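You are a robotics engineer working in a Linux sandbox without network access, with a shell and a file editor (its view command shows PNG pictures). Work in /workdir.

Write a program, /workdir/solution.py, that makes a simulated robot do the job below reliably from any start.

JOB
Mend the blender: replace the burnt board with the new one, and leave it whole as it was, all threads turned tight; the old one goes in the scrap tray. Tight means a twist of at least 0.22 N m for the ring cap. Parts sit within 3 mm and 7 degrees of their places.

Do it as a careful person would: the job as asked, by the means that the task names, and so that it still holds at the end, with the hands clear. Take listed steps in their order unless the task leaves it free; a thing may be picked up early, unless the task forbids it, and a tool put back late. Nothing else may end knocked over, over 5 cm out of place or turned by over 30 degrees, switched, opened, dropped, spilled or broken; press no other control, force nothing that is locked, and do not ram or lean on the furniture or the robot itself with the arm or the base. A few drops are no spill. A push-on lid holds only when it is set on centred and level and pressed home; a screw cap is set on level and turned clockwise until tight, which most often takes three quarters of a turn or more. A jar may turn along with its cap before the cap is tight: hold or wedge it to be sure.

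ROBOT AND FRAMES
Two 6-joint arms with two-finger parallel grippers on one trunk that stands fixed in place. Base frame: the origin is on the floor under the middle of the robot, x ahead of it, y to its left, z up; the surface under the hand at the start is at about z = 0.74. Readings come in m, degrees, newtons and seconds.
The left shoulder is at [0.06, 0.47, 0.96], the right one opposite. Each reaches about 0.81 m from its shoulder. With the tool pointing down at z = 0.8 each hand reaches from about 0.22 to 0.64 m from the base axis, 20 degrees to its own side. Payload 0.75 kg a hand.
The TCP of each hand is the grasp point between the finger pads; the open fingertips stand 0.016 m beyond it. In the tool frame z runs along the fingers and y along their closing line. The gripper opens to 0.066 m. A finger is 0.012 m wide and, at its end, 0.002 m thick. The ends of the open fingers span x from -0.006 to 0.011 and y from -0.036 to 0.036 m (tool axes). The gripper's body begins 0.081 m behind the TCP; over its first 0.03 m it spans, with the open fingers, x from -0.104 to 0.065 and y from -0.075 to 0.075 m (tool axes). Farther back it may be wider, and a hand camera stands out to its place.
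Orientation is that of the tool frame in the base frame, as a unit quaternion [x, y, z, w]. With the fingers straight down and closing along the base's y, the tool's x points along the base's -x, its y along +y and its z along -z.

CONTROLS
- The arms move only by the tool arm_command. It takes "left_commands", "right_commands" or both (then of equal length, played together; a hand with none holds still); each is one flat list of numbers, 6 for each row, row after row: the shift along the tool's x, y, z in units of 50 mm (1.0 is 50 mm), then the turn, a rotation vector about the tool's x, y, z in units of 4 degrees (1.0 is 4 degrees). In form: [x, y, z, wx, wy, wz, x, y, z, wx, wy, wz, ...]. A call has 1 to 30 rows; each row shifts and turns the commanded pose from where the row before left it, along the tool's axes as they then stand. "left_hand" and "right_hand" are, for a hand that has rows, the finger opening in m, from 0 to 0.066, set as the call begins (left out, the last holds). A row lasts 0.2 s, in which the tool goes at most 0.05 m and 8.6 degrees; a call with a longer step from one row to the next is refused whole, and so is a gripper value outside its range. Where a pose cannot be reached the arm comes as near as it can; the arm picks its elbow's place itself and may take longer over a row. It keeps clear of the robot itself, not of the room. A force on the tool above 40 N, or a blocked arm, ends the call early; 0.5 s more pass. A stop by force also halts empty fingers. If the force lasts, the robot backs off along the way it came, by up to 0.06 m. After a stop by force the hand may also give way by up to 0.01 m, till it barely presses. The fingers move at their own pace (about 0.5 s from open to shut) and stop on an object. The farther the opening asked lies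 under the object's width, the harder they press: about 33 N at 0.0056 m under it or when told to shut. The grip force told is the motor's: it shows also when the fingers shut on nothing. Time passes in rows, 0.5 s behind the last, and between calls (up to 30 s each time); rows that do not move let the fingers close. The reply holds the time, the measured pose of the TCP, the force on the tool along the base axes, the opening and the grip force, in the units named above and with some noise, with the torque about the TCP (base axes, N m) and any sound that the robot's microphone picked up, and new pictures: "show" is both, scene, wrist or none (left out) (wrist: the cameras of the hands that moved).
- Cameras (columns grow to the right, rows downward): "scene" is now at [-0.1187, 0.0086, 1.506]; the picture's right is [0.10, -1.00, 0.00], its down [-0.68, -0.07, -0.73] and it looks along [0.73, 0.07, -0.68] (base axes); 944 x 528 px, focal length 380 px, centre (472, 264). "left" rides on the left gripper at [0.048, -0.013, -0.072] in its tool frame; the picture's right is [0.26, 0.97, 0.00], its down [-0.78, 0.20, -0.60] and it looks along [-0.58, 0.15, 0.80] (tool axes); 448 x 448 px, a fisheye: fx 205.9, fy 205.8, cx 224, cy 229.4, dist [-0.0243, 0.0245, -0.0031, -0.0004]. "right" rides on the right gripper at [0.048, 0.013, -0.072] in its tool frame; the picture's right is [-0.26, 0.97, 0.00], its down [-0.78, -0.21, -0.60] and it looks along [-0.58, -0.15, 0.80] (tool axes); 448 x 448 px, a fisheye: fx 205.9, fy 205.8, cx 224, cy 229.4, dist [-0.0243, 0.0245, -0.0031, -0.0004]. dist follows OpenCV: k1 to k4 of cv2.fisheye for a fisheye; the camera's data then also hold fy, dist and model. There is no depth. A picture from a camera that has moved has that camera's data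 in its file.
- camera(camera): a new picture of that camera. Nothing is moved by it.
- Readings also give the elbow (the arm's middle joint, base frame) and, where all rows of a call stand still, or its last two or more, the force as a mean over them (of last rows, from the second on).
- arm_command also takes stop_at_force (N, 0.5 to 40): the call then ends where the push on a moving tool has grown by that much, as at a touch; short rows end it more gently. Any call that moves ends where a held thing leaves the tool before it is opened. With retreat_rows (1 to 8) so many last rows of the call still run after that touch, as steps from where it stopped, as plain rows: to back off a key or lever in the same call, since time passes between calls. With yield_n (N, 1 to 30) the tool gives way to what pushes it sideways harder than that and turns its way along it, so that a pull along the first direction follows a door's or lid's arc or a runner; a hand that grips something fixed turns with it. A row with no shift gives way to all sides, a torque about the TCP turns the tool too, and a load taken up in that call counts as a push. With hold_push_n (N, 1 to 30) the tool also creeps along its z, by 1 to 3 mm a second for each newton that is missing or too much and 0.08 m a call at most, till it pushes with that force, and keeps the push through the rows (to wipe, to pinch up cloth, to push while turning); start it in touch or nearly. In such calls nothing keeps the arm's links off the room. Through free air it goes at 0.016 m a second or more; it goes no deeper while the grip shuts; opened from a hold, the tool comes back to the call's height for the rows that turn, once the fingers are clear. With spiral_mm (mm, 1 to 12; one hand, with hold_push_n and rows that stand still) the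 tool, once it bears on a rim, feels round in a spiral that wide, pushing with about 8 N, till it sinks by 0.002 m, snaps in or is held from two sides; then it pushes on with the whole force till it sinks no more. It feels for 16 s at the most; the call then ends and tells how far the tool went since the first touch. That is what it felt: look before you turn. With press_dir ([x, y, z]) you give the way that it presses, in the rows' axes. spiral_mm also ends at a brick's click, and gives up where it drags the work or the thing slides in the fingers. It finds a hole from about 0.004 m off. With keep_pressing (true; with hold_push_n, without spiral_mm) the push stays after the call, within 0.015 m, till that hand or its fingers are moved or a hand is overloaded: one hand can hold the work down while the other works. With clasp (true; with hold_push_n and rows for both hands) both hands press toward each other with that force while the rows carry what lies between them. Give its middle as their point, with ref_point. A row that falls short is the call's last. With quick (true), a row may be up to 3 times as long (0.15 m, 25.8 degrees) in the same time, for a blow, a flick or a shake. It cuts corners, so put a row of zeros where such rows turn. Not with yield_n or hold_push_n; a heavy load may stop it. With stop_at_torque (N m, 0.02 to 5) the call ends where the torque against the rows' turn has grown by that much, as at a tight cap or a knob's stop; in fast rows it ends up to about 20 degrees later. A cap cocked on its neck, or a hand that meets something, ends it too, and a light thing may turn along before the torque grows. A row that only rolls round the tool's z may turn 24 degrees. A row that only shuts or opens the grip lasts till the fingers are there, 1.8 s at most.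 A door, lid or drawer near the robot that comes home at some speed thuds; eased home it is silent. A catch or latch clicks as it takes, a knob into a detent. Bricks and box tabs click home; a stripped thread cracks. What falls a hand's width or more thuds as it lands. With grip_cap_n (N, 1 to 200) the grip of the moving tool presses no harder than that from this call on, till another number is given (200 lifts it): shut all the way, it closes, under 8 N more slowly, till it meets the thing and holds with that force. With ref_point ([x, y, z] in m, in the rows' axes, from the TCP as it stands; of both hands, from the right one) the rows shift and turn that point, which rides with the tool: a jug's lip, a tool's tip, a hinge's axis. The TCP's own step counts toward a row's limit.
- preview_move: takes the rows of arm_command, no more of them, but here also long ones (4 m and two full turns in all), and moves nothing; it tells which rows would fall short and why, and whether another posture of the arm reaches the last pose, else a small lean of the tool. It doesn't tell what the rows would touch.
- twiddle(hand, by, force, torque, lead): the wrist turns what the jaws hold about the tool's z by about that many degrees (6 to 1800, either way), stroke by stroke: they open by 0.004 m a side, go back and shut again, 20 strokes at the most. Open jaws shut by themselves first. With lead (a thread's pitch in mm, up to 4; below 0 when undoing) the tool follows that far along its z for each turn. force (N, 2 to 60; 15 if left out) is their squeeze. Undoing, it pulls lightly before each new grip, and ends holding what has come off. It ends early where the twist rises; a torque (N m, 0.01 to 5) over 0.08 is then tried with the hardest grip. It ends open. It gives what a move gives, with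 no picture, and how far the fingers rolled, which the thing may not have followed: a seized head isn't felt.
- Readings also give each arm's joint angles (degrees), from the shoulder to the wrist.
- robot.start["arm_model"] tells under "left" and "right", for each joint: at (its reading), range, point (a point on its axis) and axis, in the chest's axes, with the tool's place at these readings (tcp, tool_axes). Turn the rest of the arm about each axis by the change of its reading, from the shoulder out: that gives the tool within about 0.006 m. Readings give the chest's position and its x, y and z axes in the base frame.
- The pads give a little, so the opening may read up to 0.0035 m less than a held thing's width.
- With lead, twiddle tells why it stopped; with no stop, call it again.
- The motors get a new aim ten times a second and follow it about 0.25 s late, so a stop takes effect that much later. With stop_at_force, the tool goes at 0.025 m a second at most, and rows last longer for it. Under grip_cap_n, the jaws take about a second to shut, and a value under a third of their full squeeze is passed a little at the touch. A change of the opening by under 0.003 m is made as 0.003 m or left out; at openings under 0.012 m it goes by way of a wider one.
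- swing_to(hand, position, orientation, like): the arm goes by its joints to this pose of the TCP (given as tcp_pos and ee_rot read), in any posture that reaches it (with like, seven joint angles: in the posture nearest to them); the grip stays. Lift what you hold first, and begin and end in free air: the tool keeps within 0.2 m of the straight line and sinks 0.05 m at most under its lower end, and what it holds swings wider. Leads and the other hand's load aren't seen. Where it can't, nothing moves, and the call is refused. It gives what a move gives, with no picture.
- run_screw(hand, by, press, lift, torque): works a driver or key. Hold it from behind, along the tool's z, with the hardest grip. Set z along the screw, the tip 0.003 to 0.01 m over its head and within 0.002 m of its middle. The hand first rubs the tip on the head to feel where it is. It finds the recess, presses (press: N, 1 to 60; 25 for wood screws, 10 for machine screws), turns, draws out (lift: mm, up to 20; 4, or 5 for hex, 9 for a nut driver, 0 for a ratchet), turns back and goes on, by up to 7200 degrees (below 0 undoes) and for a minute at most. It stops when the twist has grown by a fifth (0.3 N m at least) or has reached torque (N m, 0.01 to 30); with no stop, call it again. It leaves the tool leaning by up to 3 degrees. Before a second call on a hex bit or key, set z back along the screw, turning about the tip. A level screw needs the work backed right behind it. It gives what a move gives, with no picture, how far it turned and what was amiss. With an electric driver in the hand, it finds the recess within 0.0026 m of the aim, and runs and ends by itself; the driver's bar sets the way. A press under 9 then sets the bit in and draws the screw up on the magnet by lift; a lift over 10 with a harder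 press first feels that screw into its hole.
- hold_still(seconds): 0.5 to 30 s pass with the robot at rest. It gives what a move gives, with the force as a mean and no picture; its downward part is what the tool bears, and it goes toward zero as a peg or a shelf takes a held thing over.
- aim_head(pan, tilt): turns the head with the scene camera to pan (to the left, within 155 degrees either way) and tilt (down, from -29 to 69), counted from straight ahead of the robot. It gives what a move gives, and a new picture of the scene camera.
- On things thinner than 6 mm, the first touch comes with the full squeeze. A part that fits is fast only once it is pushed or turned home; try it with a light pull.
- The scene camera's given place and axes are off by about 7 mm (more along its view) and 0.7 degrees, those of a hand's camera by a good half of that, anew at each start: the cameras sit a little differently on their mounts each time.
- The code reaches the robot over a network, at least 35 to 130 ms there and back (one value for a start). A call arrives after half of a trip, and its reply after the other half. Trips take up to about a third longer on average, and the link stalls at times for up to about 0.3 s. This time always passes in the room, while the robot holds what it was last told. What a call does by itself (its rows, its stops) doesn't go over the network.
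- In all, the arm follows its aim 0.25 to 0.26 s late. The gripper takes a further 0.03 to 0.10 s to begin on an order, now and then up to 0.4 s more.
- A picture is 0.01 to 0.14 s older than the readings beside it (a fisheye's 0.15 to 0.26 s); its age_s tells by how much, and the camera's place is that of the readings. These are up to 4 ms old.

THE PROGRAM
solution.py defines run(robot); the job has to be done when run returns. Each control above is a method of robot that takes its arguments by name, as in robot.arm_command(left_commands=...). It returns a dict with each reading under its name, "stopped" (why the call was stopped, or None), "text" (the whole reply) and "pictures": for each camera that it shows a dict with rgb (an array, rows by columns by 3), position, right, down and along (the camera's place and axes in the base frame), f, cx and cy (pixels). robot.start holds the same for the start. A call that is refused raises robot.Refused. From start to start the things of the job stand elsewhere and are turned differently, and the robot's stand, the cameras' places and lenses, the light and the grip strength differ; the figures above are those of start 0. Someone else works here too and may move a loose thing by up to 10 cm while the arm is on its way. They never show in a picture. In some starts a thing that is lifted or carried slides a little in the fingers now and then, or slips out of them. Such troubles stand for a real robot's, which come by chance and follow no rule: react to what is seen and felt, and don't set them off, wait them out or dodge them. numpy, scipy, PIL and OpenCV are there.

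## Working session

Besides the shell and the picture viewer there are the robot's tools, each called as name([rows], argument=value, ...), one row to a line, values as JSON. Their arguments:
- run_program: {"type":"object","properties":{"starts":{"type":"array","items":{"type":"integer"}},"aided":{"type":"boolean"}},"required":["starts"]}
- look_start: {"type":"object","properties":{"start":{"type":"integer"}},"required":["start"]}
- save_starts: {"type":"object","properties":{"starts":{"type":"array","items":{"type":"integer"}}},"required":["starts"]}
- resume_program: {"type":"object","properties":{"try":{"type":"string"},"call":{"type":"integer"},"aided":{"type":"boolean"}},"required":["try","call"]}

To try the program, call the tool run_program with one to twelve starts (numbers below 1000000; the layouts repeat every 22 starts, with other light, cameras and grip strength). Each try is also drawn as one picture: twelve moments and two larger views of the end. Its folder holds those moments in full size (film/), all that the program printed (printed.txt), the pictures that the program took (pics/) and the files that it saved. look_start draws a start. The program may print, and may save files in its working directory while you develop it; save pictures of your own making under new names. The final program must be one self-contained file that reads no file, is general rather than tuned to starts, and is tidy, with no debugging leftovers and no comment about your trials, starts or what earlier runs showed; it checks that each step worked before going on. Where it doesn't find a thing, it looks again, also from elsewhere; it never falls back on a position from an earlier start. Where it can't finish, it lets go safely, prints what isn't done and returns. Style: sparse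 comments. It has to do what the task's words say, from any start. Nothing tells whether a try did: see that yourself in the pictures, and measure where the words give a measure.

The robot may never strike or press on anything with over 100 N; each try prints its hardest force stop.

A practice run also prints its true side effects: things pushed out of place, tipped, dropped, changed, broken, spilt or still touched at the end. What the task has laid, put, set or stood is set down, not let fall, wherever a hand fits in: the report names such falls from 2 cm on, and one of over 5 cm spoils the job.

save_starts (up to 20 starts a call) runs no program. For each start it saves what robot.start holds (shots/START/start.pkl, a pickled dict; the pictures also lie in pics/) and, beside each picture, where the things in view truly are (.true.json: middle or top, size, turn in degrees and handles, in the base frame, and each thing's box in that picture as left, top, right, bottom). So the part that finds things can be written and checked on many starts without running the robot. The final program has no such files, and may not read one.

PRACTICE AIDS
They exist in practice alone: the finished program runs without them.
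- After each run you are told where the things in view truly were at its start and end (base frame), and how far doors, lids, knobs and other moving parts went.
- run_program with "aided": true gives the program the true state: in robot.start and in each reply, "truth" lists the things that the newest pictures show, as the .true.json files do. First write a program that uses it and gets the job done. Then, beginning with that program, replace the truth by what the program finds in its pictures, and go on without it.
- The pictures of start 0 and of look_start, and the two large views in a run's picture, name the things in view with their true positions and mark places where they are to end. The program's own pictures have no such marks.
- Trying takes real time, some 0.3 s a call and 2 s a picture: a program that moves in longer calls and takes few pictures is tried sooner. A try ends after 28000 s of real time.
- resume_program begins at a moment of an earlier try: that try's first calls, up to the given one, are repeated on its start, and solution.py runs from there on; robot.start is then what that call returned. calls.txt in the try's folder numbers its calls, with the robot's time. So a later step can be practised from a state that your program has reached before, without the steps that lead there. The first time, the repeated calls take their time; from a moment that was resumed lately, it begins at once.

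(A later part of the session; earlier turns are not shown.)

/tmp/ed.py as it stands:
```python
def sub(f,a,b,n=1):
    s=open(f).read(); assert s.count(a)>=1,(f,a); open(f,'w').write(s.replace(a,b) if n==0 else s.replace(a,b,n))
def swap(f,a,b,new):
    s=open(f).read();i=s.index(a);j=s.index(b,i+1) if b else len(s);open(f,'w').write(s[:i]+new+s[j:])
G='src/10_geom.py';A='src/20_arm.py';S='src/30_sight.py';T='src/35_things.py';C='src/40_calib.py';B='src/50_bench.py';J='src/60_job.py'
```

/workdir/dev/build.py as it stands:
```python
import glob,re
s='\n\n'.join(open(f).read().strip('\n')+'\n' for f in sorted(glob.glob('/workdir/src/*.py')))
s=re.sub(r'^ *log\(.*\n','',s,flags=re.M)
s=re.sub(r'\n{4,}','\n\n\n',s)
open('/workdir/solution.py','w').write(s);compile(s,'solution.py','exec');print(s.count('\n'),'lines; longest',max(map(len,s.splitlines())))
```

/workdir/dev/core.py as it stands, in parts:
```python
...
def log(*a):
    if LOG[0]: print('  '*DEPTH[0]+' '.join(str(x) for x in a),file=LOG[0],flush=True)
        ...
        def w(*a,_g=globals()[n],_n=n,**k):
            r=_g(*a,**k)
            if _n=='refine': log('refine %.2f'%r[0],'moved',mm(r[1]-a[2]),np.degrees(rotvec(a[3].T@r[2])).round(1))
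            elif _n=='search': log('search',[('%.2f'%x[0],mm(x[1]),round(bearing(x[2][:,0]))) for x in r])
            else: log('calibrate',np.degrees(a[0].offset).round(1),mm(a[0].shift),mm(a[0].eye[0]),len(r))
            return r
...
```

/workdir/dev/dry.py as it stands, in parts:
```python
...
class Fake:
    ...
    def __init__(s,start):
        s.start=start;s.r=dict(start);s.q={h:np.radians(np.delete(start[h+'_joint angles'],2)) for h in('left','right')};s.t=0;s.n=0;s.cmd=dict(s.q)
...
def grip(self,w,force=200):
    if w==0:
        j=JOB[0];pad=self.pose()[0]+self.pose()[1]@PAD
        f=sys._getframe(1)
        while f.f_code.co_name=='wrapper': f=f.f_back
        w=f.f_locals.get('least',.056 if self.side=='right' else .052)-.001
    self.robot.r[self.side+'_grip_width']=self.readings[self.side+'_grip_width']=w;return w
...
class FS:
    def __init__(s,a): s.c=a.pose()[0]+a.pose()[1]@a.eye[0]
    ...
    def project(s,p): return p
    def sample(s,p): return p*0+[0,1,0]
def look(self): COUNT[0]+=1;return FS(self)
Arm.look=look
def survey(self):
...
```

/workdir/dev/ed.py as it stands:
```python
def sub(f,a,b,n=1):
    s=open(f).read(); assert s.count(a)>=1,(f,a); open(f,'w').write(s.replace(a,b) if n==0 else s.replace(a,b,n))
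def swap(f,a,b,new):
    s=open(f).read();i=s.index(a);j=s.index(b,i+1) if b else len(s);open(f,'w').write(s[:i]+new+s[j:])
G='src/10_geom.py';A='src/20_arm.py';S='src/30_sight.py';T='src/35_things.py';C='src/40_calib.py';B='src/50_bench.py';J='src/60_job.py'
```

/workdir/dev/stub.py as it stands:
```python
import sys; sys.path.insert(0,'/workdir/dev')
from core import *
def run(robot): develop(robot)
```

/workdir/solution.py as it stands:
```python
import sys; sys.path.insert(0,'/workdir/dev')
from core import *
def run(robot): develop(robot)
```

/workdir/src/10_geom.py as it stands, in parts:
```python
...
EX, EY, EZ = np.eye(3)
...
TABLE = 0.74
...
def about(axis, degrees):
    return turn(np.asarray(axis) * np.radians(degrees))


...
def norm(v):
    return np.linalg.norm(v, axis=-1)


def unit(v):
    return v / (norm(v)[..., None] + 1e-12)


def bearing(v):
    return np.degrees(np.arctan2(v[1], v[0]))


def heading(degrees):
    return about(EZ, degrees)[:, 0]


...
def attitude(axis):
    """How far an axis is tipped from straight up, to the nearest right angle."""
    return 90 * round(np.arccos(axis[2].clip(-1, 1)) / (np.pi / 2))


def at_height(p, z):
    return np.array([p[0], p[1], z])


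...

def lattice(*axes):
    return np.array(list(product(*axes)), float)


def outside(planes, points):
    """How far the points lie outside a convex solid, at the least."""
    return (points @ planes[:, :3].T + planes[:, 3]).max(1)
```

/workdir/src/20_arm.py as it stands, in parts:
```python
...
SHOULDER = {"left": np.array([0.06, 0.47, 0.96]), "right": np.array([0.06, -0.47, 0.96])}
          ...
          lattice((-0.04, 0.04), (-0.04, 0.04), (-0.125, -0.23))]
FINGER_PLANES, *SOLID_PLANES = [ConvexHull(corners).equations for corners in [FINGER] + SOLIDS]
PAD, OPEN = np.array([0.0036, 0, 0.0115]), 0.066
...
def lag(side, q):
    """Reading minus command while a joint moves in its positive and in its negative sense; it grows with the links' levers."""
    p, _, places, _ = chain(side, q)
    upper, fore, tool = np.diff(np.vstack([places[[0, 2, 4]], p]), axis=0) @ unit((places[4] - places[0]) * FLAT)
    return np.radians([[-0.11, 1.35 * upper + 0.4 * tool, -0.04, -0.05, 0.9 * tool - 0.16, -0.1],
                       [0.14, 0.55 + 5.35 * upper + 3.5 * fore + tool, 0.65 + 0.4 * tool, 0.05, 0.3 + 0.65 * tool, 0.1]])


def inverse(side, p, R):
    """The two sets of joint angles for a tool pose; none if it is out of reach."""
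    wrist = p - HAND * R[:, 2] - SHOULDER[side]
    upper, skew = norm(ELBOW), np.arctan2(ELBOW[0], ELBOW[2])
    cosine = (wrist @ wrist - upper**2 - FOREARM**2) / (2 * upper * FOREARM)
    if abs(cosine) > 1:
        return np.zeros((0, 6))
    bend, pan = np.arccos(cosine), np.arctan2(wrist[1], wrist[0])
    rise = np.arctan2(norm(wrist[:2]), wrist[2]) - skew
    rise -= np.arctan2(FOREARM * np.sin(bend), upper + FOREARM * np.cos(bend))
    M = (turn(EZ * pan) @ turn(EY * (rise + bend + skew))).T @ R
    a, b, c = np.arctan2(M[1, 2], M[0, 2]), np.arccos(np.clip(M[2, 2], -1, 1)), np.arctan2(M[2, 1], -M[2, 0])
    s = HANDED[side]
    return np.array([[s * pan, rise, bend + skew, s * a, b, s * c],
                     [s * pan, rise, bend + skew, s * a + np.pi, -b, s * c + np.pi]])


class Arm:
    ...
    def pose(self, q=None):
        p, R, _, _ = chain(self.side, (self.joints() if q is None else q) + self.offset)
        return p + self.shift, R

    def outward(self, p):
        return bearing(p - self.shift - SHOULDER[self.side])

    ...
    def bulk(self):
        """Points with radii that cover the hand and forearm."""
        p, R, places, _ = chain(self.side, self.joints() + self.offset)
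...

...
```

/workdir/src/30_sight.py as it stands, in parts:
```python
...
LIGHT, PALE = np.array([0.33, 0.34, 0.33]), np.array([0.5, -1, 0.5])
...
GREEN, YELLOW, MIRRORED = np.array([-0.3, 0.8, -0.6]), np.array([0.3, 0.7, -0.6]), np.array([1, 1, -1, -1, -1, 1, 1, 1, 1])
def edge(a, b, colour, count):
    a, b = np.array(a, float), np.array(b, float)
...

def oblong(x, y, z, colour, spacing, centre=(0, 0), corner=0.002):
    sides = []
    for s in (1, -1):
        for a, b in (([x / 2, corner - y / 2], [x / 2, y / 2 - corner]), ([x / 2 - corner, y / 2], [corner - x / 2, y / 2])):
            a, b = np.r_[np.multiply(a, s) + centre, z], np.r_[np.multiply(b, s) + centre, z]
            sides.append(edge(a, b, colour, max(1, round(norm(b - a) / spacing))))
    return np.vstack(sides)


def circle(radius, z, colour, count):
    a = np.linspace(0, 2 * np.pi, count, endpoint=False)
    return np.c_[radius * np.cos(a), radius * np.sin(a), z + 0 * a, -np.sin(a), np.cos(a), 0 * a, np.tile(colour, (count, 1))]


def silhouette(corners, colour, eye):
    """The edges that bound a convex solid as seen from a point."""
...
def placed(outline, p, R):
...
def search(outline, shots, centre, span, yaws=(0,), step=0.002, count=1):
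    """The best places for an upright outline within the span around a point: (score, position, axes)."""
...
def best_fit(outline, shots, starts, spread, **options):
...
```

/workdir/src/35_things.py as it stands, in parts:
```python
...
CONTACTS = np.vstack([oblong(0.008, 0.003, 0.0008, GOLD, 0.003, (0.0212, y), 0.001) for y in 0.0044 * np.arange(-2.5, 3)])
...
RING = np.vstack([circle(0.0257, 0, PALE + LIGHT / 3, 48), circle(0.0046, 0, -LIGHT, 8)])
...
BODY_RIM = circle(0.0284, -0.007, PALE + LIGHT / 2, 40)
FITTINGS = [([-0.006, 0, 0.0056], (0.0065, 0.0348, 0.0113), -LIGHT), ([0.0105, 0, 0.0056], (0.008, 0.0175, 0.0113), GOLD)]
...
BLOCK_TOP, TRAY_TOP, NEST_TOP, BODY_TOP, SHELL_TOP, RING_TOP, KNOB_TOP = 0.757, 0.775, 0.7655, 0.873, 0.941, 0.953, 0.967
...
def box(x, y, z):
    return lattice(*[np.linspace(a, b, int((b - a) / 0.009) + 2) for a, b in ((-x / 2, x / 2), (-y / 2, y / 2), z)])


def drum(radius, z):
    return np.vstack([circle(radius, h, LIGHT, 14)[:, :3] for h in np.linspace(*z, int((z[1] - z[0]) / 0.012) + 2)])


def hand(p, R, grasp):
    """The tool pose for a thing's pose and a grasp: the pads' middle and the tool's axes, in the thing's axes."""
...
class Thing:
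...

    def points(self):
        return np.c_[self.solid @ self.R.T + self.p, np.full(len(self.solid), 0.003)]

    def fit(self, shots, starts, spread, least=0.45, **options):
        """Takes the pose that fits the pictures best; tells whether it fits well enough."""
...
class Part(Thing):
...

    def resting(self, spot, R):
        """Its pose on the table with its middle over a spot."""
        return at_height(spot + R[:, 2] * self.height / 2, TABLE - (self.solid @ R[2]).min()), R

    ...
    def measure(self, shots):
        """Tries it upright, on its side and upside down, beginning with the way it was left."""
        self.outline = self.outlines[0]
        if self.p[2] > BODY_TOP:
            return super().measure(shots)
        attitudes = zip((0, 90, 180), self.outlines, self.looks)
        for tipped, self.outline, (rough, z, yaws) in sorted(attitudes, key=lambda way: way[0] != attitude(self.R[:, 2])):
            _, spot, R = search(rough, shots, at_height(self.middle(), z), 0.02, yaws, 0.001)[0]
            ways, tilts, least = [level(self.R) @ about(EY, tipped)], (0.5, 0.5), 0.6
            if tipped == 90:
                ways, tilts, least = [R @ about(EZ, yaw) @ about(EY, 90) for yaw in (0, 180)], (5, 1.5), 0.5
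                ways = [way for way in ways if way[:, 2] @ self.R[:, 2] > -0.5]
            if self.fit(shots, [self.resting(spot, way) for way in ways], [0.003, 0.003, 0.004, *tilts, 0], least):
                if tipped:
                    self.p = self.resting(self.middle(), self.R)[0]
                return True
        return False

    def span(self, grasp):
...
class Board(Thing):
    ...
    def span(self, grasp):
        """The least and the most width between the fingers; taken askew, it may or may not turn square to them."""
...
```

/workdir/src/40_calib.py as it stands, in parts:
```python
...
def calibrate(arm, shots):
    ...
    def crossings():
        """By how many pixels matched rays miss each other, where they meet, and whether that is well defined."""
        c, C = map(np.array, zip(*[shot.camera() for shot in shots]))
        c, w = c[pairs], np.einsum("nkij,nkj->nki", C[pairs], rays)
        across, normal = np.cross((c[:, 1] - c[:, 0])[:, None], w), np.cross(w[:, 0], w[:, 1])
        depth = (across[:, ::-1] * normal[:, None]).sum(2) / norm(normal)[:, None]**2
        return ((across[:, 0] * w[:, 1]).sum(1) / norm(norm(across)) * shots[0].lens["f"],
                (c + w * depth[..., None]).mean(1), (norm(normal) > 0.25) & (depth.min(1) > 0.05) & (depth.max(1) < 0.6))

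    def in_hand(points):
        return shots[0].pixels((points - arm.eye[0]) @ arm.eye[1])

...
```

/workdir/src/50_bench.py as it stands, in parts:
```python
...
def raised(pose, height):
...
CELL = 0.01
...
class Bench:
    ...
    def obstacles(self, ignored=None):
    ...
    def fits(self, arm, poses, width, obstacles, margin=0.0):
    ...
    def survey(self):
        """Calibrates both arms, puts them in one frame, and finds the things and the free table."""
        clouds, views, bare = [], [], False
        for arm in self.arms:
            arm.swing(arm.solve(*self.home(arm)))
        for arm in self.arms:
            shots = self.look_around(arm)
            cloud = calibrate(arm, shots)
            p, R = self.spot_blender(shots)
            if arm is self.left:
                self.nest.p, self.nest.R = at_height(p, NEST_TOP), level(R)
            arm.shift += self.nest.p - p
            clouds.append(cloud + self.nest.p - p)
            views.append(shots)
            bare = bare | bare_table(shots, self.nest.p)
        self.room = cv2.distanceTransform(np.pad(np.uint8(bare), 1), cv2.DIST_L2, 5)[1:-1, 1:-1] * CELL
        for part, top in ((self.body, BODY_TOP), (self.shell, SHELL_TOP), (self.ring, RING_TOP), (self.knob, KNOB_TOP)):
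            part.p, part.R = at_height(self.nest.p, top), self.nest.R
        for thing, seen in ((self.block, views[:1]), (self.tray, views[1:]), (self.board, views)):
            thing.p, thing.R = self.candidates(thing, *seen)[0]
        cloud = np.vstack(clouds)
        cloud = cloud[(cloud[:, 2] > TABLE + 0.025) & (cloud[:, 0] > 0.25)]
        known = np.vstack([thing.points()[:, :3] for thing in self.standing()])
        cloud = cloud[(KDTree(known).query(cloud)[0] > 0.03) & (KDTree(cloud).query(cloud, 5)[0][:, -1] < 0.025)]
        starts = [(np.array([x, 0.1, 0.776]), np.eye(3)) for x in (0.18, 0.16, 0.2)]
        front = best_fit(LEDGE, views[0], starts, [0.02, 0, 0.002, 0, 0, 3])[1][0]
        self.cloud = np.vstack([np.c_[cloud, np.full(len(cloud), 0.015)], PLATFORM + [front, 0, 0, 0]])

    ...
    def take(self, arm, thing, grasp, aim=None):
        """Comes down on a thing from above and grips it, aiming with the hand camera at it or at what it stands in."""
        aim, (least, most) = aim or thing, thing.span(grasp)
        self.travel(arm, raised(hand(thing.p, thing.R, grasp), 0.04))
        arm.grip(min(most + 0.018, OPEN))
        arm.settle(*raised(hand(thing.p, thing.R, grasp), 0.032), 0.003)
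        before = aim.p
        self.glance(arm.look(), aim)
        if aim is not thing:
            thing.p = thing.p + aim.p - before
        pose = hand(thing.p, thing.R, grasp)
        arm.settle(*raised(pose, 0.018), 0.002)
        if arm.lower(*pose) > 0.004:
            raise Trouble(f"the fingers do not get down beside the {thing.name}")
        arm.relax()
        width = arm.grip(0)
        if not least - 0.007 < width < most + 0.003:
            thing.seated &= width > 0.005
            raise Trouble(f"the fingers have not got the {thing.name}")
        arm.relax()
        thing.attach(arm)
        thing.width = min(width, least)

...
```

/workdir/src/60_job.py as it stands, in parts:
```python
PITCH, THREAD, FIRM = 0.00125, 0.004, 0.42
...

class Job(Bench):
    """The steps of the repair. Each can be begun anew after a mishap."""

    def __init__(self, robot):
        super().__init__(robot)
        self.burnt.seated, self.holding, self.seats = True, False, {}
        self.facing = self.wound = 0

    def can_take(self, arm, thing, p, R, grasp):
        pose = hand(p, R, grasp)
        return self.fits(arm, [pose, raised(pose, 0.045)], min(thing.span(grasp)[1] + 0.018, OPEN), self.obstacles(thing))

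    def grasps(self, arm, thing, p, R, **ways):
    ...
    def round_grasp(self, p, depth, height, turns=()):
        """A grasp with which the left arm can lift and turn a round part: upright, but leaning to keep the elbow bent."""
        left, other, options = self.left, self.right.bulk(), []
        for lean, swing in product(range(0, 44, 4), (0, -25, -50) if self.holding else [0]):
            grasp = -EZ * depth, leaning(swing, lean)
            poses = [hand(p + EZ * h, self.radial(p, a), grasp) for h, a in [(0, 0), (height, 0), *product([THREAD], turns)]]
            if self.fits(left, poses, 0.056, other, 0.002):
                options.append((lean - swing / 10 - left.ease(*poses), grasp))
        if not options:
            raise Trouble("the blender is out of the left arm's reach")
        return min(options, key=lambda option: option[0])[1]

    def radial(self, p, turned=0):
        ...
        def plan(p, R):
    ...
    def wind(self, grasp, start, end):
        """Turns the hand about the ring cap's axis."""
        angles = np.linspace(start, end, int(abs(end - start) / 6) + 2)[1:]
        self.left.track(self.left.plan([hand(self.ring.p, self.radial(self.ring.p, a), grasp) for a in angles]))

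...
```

```bash
cd /workdir && sed -i 's/\bstarts\b/guesses/g' src/*.py && awk 'length>120{print FILENAME":"FNR": "$0}' src/*.py | sed 's/^src\///'
```

```text
20_arm.py:12: SOLIDS = [np.vstack([lattice((-0.032, 0.032), (-0.075, 0.075), (-0.081, -0.125)), lattice([0.045], [0], (-0.081, -0.125))]),
20_arm.py:13:           lattice((-0.108, -0.03), (-0.028, 0.028), (-0.081, -0.15)), lattice((0.03, 0.066), (-0.03, 0.03), (-0.062, -0.1)),
20_arm.py:46:     """Reading minus command while a joint moves in its positive and in its negative sense; it grows with the links' levers."""
20_arm.py:50:                        [0.14, 0.55 + 5.35 * upper + 3.5 * fore + tool, 0.65 + 0.4 * tool, 0.05, 0.3 + 0.65 * tool, 0.1]])
20_arm.py:115:         """Least distance of hand, load and forearm from the obstacles (points with radii), and of the hand from the table."""
20_arm.py:129:         return np.vstack([np.c_[points + self.shift, np.full(len(points), r)] for points, r in ((shell, 0.008), (forearm, 0.045))])
20_arm.py:192:         """Shoulder and elbow overshoot when they reverse; a pose close to the given one that spares them this, if there is one."""
20_arm.py:204:         """Goes to a pose and returns the error at a point of the tool; what the joints miss by is made up for next time."""
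20_arm.py:221:         """Comes down in short steps to a height above a pose, or until the tool bears on something; returns its height."""
20_arm.py:251:         """Postures that take the hand up, straight or also backward, as far as it goes, and from there over the shoulder."""
20_arm.py:287:                 steps = np.vstack([np.linspace(a, b, int(abs(b - a).max() / 0.04) + 2) for a, b in zip(stops, stops[1:])])
30_sight.py:55: GREEN, YELLOW, MIRRORED = np.array([-0.3, 0.8, -0.6]), np.array([0.3, 0.7, -0.6]), np.array([1, 1, -1, -1, -1, 1, 1, 1, 1])
30_sight.py:67:         for a, b in (([x / 2, corner - y / 2], [x / 2, y / 2 - corner]), ([x / 2 - corner, y / 2], [corner - x / 2, y / 2])):
30_sight.py:75:     return np.c_[radius * np.cos(a), radius * np.sin(a), z + 0 * a, -np.sin(a), np.cos(a), 0 * a, np.tile(colour, (count, 1))]
35_things.py:2: CONTACTS = np.vstack([oblong(0.008, 0.003, 0.0008, GOLD, 0.003, (0.0212, y), 0.001) for y in 0.0044 * np.arange(-2.5, 3)])
35_things.py:12: FITTINGS = [([-0.006, 0, 0.0056], (0.0065, 0.0348, 0.0113), -LIGHT), ([0.0105, 0, 0.0056], (0.008, 0.0175, 0.0113), GOLD)]
35_things.py:13: BODY = np.vstack([BODY_RIM] + [oblong(x, y, z / 2, colour, 0.003, centre[:2], 0.001) for centre, (x, y, z), colour in FITTINGS])
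35_things.py:16: BLOCK_TOP, TRAY_TOP, NEST_TOP, BODY_TOP, SHELL_TOP, RING_TOP, KNOB_TOP = 0.757, 0.775, 0.7655, 0.873, 0.941, 0.953, 0.967
35_things.py:17: CROWN = np.vstack([placed(KNOB, EZ * (KNOB_TOP - NEST_TOP), np.eye(3)), placed(RING[:48:2], EZ * (RING_TOP - NEST_TOP), np.eye(3))])
35_things.py:29:     return np.vstack([BODY_RIM] + [silhouette(centre + corners * size, colour, eye) for centre, size, colour in FITTINGS])
35_things.py:107:         self.looks += [(oblong(height, np.ptp(rims[:, 1]), 0, colour, 0.004), TABLE + foot - rims[:, 0].mean(), range(0, 180, 6)),
35_things.py:123:         for tipped, self.outline, (rough, z, yaws) in sorted(attitudes, key=lambda way: way[0] != attitude(self.R[:, 2])):
35_things.py:155:         edges, row = oblong(0.052, 0.03, 0.0008, colour, 0.004), oblong(0.008, 0.025, 0.0008, gold, 0.0016, (0.0212, 0), 0.001)
35_things.py:156:         super().__init__(name, np.vstack([edges, CONTACTS]), box(0.052, 0.03, (-0.009, 0.001)), TABLE + 0.005, 360, np.vstack([edges, row]))
35_things.py:159:         places = [search(self.rough, shots, at_height(self.p, TABLE + z), 0.02, self.yaws, 0.001)[0] for z in (0.001, 0.007, 0.014)]
35_things.py:160:         guesses = [(p, R @ about(EZ, yaw) @ about(EY, pitch)) for (_, p, R), yaw, pitch in product(places, (0, 180), (0, 11, -11))]
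35_things.py:163:         face = lattice(np.linspace(-0.022, 0.012, 18), np.linspace(-0.011, 0.011, 12), [0]).reshape(18, 12, 3) @ self.R.T + self.p
35_things.py:183:     def grasps(self, R, leans=(0, 15, 25, 35, 43), rolls=(0, 180), skews=(0, 90, 18, -18, 36, -36, 75, -75), sides=(0, 180)):
40_calib.py:5:     one = np.vstack([edge(a - EX * 0.0012, b + EX * 0.0012, dark, 6), edge(b + inner * 0.002, b + inner * 0.03, dark, 9),
40_calib.py:58:                 (c + w * depth[..., None]).mean(1), (norm(normal) > 0.25) & (depth.min(1) > 0.05) & (depth.max(1) < 0.6))
50_bench.py:16: CELLS = np.stack(np.meshgrid(np.arange(0.1, 0.8, CELL), np.arange(-0.5, 0.8, CELL), [TABLE], indexing="ij"), -1)[:, :, 0]
50_bench.py:40:         body = np.vstack([drum(0.028, (-0.1, 0)), box(0.006, 0.036, (0, 0.011)) - EX * 0.006, box(0.005, 0.005, (0, 0.09))])
50_bench.py:49:         self.things = [self.nest, self.body, self.knob, self.ring, self.shell, self.board, self.burnt, self.block, self.tray]
50_bench.py:108:         guesses = product(p + lattice(*[(-0.015, 0, 0.015)] * 2, [0]), [about(EZ, bearing(R[:, 0]) % 90 - yaw) for yaw in (0, 90)])
50_bench.py:146:         for back, lean, swing, roll in product((0.07, 0.11, 0.16, 0.24), (0, 15, 30, 45), (0, 45, -45), (0, 60, -60, 130, -130)):
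50_bench.py:154:             if all(unit(sight) @ unit(other) < 0.92 for _, other in chosen) and self.fits(arm, [pose], OPEN, obstacles, 0.015):
50_bench.py:184:             thing.seen_by = arm or min(self.arms, key=lambda arm: norm(thing.p - SHOULDER[arm.side]) - 0.05 * (arm is self.left))
60_job.py:9:     wall = np.array([circle(0.025, -depth, LIGHT, 120)[45:76, :3] for depth in np.arange(0.013, 0.06, 0.002)]) @ facing.T + p
60_job.py:10:     stayed, followed = [abs(after.sample(shot.project(wall)) - before.sample(before.project(wall))).mean() for shot in (after, before)]
60_job.py:33:         return self.fits(arm, [pose, raised(pose, 0.045)], min(thing.span(grasp)[1] + 0.018, OPEN), self.obstacles(thing))
60_job.py:45:                 if self.can_take(arm, thing, p, R, grasp) and useful(p, R) and useful(p + heading(taker.outward(p)) * 0.014, R):
60_job.py:66:         """A slanting grasp on the lying new board with which it can be stood in the block, and the way it then faces."""
60_job.py:95:         """A grasp with which the left arm can lift and turn a round part: upright, but leaning to keep the elbow bent."""
60_job.py:99:             poses = [hand(p + EZ * h, self.radial(p, a), grasp) for h, a in [(0, 0), (height, 0), *product([THREAD], turns)]]
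60_job.py:110:         """Lowers a thing past the rim of its seat, which it meets that far above it; where it bears on that, tries beside."""
60_job.py:151:         """Picks a thing that has just been found up by a plan, moving it first if there is none; returns the rest of the plan."""
60_job.py:217:         support, seen, _ = best_fit(outline, [right.look()], guesses, [0.006, 0.006, 0.004, 0.3, 0.3, 2], reaches=(10, 6, 3, 2, 2))
60_job.py:405:         shot, foot = left.look(), lattice((0.003, 0.006, 0.009), (-0.011, -0.008, 0.008, 0.011), [0]) @ board.R.T + board.p
60_job.py:438:         """Turns the shell through a stroke under a light push; if the body's key stops it both ways, leaves it midway."""
60_job.py:469:         """Turns the ring cap clockwise, by small steps near the thread's end; returns the angle at which it resists or the stroke ends."""
```

```bash
cd /workdir && cat > /tmp/e.py <<'EOF'
import sys; sys.path.insert(0,'dev')
from ed import *
swap(A,'SOLIDS = [','FINGER_PLANES,','''SOLIDS = [
    np.vstack([lattice((-0.032, 0.032), (-0.075, 0.075), (-0.081, -0.125)), lattice([0.045], [0], (-0.081, -0.125))]),
    lattice((-0.108, -0.03), (-0.028, 0.028), (-0.081, -0.15)),
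    lattice((0.03, 0.066), (-0.03, 0.03), (-0.062, -0.1)),
    lattice((-0.04, 0.04), (-0.04, 0.04), (-0.125, -0.23)),
]
''')
sub(A,'''"""Reading minus command while a joint moves in its positive and in its negative sense; it grows with the links' levers."""''','''"""Reading minus command while a joint moves in its positive and in its negative sense; it grows with the levers."""''')
swap(A,'    return np.radians([[-0.11,','\n\ndef inverse','''    positive = [-0.11, 1.35 * upper + 0.4 * tool, -0.04, -0.05, 0.9 * tool - 0.16, -0.1]
    negative = [0.14, 0.55 + 5.35 * upper + 3.5 * fore + tool, 0.65 + 0.4 * tool, 0.05, 0.3 + 0.65 * tool, 0.1]
    return np.radians([positive, negative])
''')
sub(A,'Least distance of hand, load and forearm from the obstacles (points with radii), and of the hand from the table.','Least distance of hand, load and forearm from the obstacles (points with radii), or the headroom if less.')
sub(A,'''        return np.vstack([np.c_[points + self.shift, np.full(len(points), r)] for points, r in ((shell, 0.008), (forearm, 0.045))])
''','''        return np.vstack([balls(shell + self.shift, 0.008), balls(forearm + self.shift, 0.045)])
''')
sub(G,'def outside(','''def balls(points, radius):
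    return np.c_[points, np.full(len(points), radius)]


def outside(''')
sub(T,'np.c_[self.solid @ self.R.T + self.p, np.full(len(self.solid), 0.003)]','balls(self.solid @ self.R.T + self.p, 0.003)')
sub(B,'np.c_[cloud, np.full(len(cloud), 0.015)]','balls(cloud, 0.015)')
sub(A,'Shoulder and elbow overshoot when they reverse; a pose close to the given one that spares them this, if there is one.','Shoulder and elbow overshoot when they reverse; a pose close to the given one that spares them this.')
sub(A,'Goes to a pose and returns the error at a point of the tool; what the joints miss by is made up for next time.','Goes to a pose and returns the error at a point of the tool; the next move makes up for the miss.')
sub(A,'Comes down in short steps to a height above a pose, or until the tool bears on something; returns its height.','Steps down to a height above a pose, or until the tool bears on something; returns its height.')
sub(A,'Postures that take the hand up, straight or also backward, as far as it goes, and from there over the shoulder.','Postures that take the hand up, straight or also backward, and in the end over the shoulder.')
sub(A,'''                steps = np.vstack([np.linspace(a, b, int(abs(b - a).max() / 0.04) + 2) for a, b in zip(stops, stops[1:])])
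''','''                steps = np.vstack([spaced(a, b, 0.04) for a, b in zip(stops, stops[1:])])
''')
sub(G,'def lattice(','''def spaced(a, b, step):
    return np.linspace(a, b, int(np.abs(b - a).max() / step) + 2)


def lattice(''')
sub(T,'np.linspace(a, b, int((b - a) / 0.009) + 2)','spaced(a, b, 0.009)')
sub(T,'np.linspace(*z, int((z[1] - z[0]) / 0.012) + 2)','spaced(*z, 0.012)')
sub(J,'np.linspace(start, end, int(abs(end - start) / 6) + 2)[1:]','spaced(start, end, 6)[1:]')
sub(S,'''GREEN, YELLOW, MIRRORED = np.array([-0.3, 0.8, -0.6]), np.array([0.3, 0.7, -0.6]), np.array([1, 1, -1, -1, -1, 1, 1, 1, 1])''','''GREEN, YELLOW = np.array([-0.3, 0.8, -0.6]), np.array([0.3, 0.7, -0.6])
MIRRORED = np.array([1, 1, -1, -1, -1, 1, 1, 1, 1])''')
swap(S,'    sides = []\n','\n\ndef circle','''    u, v, sides = x / 2, y / 2, []
    for sign, ends in product((1, -1), (([u, corner - v], [u, v - corner]), ([u - corner, v], [corner - u, v]))):
        a, b = [np.r_[np.multiply(end, sign) + centre, z] for end in ends]
        sides.append(edge(a, b, colour, max(1, round(norm(b - a) / spacing))))
    return np.vstack(sides)
''')
sub(S,'''    return np.c_[radius * np.cos(a), radius * np.sin(a), z + 0 * a, -np.sin(a), np.cos(a), 0 * a, np.tile(colour, (count, 1))]''','''    cos, sin, one = np.cos(a), np.sin(a), np.ones(count)
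    return np.c_[radius * cos, radius * sin, z * one, -sin, cos, 0 * one, np.outer(one, colour)]''')
sub(T,'''0.001) for y in 0.0044 * np.arange(-2.5, 3)])''','''0.001)
                      for y in 0.0044 * np.arange(-2.5, 3)])''')
sub(T,'''-LIGHT), ([0.0105, 0, 0.0056]''','''-LIGHT),
            ([0.0105, 0, 0.0056]''')
sub(T,'''centre[:2], 0.001) for centre, (x, y, z), colour in FITTINGS])''','''centre[:2], 0.001)
                               for centre, (x, y, z), colour in FITTINGS])''')
sub(T,'BLOCK_TOP, TRAY_TOP, NEST_TOP, BODY_TOP, SHELL_TOP, RING_TOP, KNOB_TOP = 0.757, 0.775, 0.7655, 0.873, 0.941, 0.953, 0.967','BLOCK_TOP, TRAY_TOP, NEST_TOP = 0.757, 0.775, 0.7655\nBODY_TOP, SHELL_TOP, RING_TOP, KNOB_TOP = 0.873, 0.941, 0.953, 0.967')
sub(T,'np.eye(3)), placed(RING[:48:2]','np.eye(3)),\n                   placed(RING[:48:2]')
sub(T,'''    return np.vstack([BODY_RIM] + [silhouette(centre + corners * size, colour, eye) for centre, size, colour in FITTINGS])''','''    fittings = [silhouette(centre + corners * size, colour, eye) for centre, size, colour in FITTINGS]
    return np.vstack([BODY_RIM, *fittings])''')
swap(T,'        self.looks += [','\n    def resting','''        side = oblong(height, np.ptp(rims[:, 1]), 0, colour, 0.004), TABLE + foot - rims[:, 0].mean(), range(0, 180, 6)
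        self.looks += [side, (circle(foot, 0, colour, 32), self.rest, [0])]
''')
sub(T,'''        attitudes = zip((0, 90, 180), self.outlines, self.looks)
        for tipped, self.outline, (rough, z, yaws) in sorted(attitudes, key=lambda way: way[0] != attitude(self.R[:, 2])):''','''        attitudes, last = zip((0, 90, 180), self.outlines, self.looks), attitude(self.R[:, 2])
        for tipped, self.outline, (rough, z, yaws) in sorted(attitudes, key=lambda way: way[0] != last):''')
swap(T,'        edges, row = oblong','        if not self.fit(shots, guesses, [0.003, 0.003, 0.004, 8, 8, 5])','''        edges, solid = oblong(0.052, 0.03, 0.0008, colour, 0.004), box(0.052, 0.03, (-0.009, 0.001))
        rough = np.vstack([edges, oblong(0.008, 0.025, 0.0008, gold, 0.0016, (0.0212, 0), 0.001)])
        super().__init__(name, np.vstack([edges, CONTACTS]), solid, TABLE + 0.005, 360, rough)

    def measure(self, shots):
        places = [search(self.rough, shots, at_height(self.p, TABLE + z), 0.02, self.yaws, 0.001)[0]
                  for z in (0.001, 0.007, 0.014)]
        guesses = [(p, R @ about(EZ, yaw) @ about(EY, pitch))
                   for (_, p, R), yaw, pitch in product(places, (0, 180), (0, 11, -11))]
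''')
sub(T,'''        face = lattice(np.linspace(-0.022, 0.012, 18), np.linspace(-0.011, 0.011, 12), [0]).reshape(18, 12, 3) @ self.R.T + self.p
        if abs(np.diff(np.log([shot.sample(shot.project(face)) @ LIGHT + 5 for shot in shots]))).mean() > 0.07:''','''        face = lattice(np.linspace(-0.022, 0.012, 18), np.linspace(-0.011, 0.011, 12), [0]) @ self.R.T + self.p
        shades = np.log([shot.sample(shot.project(face.reshape(18, 12, 3))) @ LIGHT + 5 for shot in shots])
        if abs(np.diff(shades)).mean() > 0.07:''')
sub(T,'''    def grasps(self, R, leans=(0, 15, 25, 35, 43), rolls=(0, 180), skews=(0, 90, 18, -18, 36, -36, 75, -75), sides=(0, 180)):''','''    def grasps(self, R, leans=(0, 15, 25, 35, 43), rolls=(0, 180), sides=(0, 180),
               skews=(0, 90, 18, -18, 36, -36, 75, -75)):''')
sub(C,'''dark, 6), edge(b + inner * 0.002, b + inner * 0.03, dark, 9),''','''dark, 6),
                     edge(b + inner * 0.002, b + inner * 0.03, dark, 9),''')
swap(C,'        return ((across[:, 0] * w[:, 1])','\n    def in_hand','''        gaps = (across[:, 0] * w[:, 1]).sum(1) / norm(norm(across)) * shots[0].lens["f"]
        sure = (norm(normal) > 0.25) & (depth.min(1) > 0.05) & (depth.max(1) < 0.6)
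        return gaps, (c + w * depth[..., None]).mean(1), sure
''')
sub(B,'''CELLS = np.stack(np.meshgrid(np.arange(0.1, 0.8, CELL), np.arange(-0.5, 0.8, CELL), [TABLE], indexing="ij"), -1)[:, :, 0]''','''CELLS = lattice(0.1 + CELL * np.arange(70), -0.5 + CELL * np.arange(130), [TABLE]).reshape(70, 130, 3)''')
sub(B,'''- EX * 0.006, box(0.005, 0.005, (0, 0.09))])''','''- EX * 0.006,
                          box(0.005, 0.005, (0, 0.09))])''')
sub(B,'''self.shell, self.board, self.burnt, self.block, self.tray]''','''self.shell,
                       self.board, self.burnt, self.block, self.tray]''')
sub(B,'''        guesses = product(p + lattice(*[(-0.015, 0, 0.015)] * 2, [0]), [about(EZ, bearing(R[:, 0]) % 90 - yaw) for yaw in (0, 90)])''','''        turns = [about(EZ, bearing(R[:, 0]) % 90 - yaw) for yaw in (0, 90)]
        guesses = product(p + lattice(*[(-0.015, 0, 0.015)] * 2, [0]), turns)''')
sub(B,'''        for back, lean, swing, roll in product((0.07, 0.11, 0.16, 0.24), (0, 15, 30, 45), (0, 45, -45), (0, 60, -60, 130, -130)):''','''        ways = product((0.07, 0.11, 0.16, 0.24), (0, 15, 30, 45), (0, 45, -45), (0, 60, -60, 130, -130))
        for back, lean, swing, roll in ways:''')
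sub(B,'''            if all(unit(sight) @ unit(other) < 0.92 for _, other in chosen) and self.fits(arm, [pose], OPEN, obstacles, 0.015):''','''            apart = all(unit(sight) @ unit(other) < 0.92 for _, other in chosen)
            if apart and self.fits(arm, [pose], OPEN, obstacles, 0.015):''')
sub(B,'''            thing.seen_by = arm or min(self.arms, key=lambda arm: norm(thing.p - SHOULDER[arm.side]) - 0.05 * (arm is self.left))''','''            leftish = norm(thing.p - SHOULDER["left"]) < norm(thing.p - SHOULDER["right"]) + 0.05
            thing.seen_by = arm or (self.left if leftish else self.right)''')
swap(J,'    wall = np.array([circle','    log(','''    wall = np.array([circle(0.025, -depth, LIGHT, 120)[45:76, :3] for depth in np.arange(0.013, 0.06, 0.002)])
    wall = wall @ facing.T + p
    was = before.sample(before.project(wall))
    stayed, followed = [abs(after.sample(shot.project(wall)) - was).mean() for shot in (after, before)]
''')
sub(J,'''        pose = hand(p, R, grasp)
        return self.fits(arm, [pose, raised(pose, 0.045)], min(thing.span(grasp)[1] + 0.018, OPEN), self.obstacles(thing))''','''        pose = hand(p, R, grasp)
        return self.fits(arm, [pose, raised(pose, 0.045)], thing.opening(grasp), self.obstacles(thing))''')
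sub(B,'arm.grip(min(most + 0.018, OPEN))','arm.grip(thing.opening(grasp))')
sub(T,'''    def points(self):''','''    def opening(self, grasp):
        return min(self.span(grasp)[1] + 0.018, OPEN)

    def points(self):''')
sub(J,'''                if self.can_take(arm, thing, p, R, grasp) and useful(p, R) and useful(p + heading(taker.outward(p)) * 0.014, R):''','''                farther = p + heading(taker.outward(p)) * 0.014
                if self.can_take(arm, thing, p, R, grasp) and useful(p, R) and useful(farther, R):''')
sub(J,'A slanting grasp on the lying new board with which it can be stood in the block, and the way it then faces.','A slanting grasp on the lying new board that serves to stand it in the block, and the way it then faces.')
sub(J,'A grasp with which the left arm can lift and turn a round part: upright, but leaning to keep the elbow bent.','A grasp to lift and turn a round part with the left arm: upright, but leaning to keep the elbow bent.')
sub(J,'''            poses = [hand(p + EZ * h, self.radial(p, a), grasp) for h, a in [(0, 0), (height, 0), *product([THREAD], turns)]]''','''            poses = [hand(p + EZ * rise, self.radial(p, angle), grasp) for rise, angle in moves]''')
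sub(J,'''        left, other, options = self.left, self.right.bulk(), []
''','''        left, other, options = self.left, self.right.bulk(), []
        moves = [(0, 0), (height, 0), *product([THREAD], turns)]
''')
sub(J,'Lowers a thing past the rim of its seat, which it meets that far above it; where it bears on that, tries beside.','Lowers a thing into its seat, whose rim is that far above; where it bears on the rim, tries beside.')
sub(J,'Picks a thing that has just been found up by a plan, moving it first if there is none; returns the rest of the plan.','Picks a thing up by a plan, moving it first if there is none; returns the rest of the plan.')
sub(J,'''        support, seen, _ = best_fit(outline, [right.look()], guesses, [0.006, 0.006, 0.004, 0.3, 0.3, 2], reaches=(10, 6, 3, 2, 2))''','''        spread = [0.006, 0.006, 0.004, 0.3, 0.3, 2]
        support, seen, _ = best_fit(outline, [right.look()], guesses, spread, reaches=(10, 6, 3, 2, 2))''')
sub(J,'''        shot, foot = left.look(), lattice((0.003, 0.006, 0.009), (-0.011, -0.008, 0.008, 0.011), [0]) @ board.R.T + board.p
        red, green, _ = np.median(shot.sample(shot.project(foot[None]))[0], axis=0)
        log('mounted', red, green)
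        if green < 1.2 * red:
''','''        if not board_shows(board.p, board.R, left.look()):
''')
sub(J,'''class Job(Bench):''','''def board_shows(p, R, shot):
    """Whether the green of the new board is seen in that pose."""
    face = lattice((0.003, 0.006, 0.009), (-0.011, -0.008, 0.008, 0.011), [0]) @ R.T + p
    red, green, _ = np.median(shot.sample(shot.project(face[None]))[0], axis=0)
    log('mounted', red, green)
    return green > 1.2 * red


class Job(Bench):''')
sub(J,"Turns the shell through a stroke under a light push; if the body's key stops it both ways, leaves it midway.","Turns the shell under a light push; if the body's key stops it both ways, leaves it midway.")
sub(J,"Turns the ring cap clockwise, by small steps near the thread's end; returns the angle at which it resists or the stroke ends.","Turns the ring cap clockwise until it resists or the stroke ends; returns the angle reached.")
EOF
python /tmp/e.py; awk 'length>120{print FILENAME":"FNR": "$0}' src/*.py; python dev/build.py; python -m pyflakes solution.py 2>&1 | head; cp dev/stub.py solution.py; sed -i 's/^Arm.look=look$/Arm.look=look/' dev/dry.py; python dev/dry.py 4 9
```

```text
1770 lines; longest 120
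python3.13: No module named pyflakes
4 [0.52 0.17] [0.637 0.351] -24.0 ok calls 660 t 1539 pics 104 cpu 12
9 [0.47 0.07] [0.51  0.174] -31.0 ok calls 637 t 1497 pics 99 cpu 11
```

```bash
cd /workdir; ls; cat solution.py; wc -l src/*.py
```

```text
dev
pics
runs
shots
solution.py
src
start0
import sys; sys.path.insert(0,'/workdir/dev')
from core import *
def run(robot): develop(robot)
   98 src/10_geom.py
  330 src/20_arm.py
  173 src/30_sight.py
  217 src/35_things.py
   89 src/40_calib.py
  268 src/50_bench.py
  598 src/60_job.py
 1773 total
```

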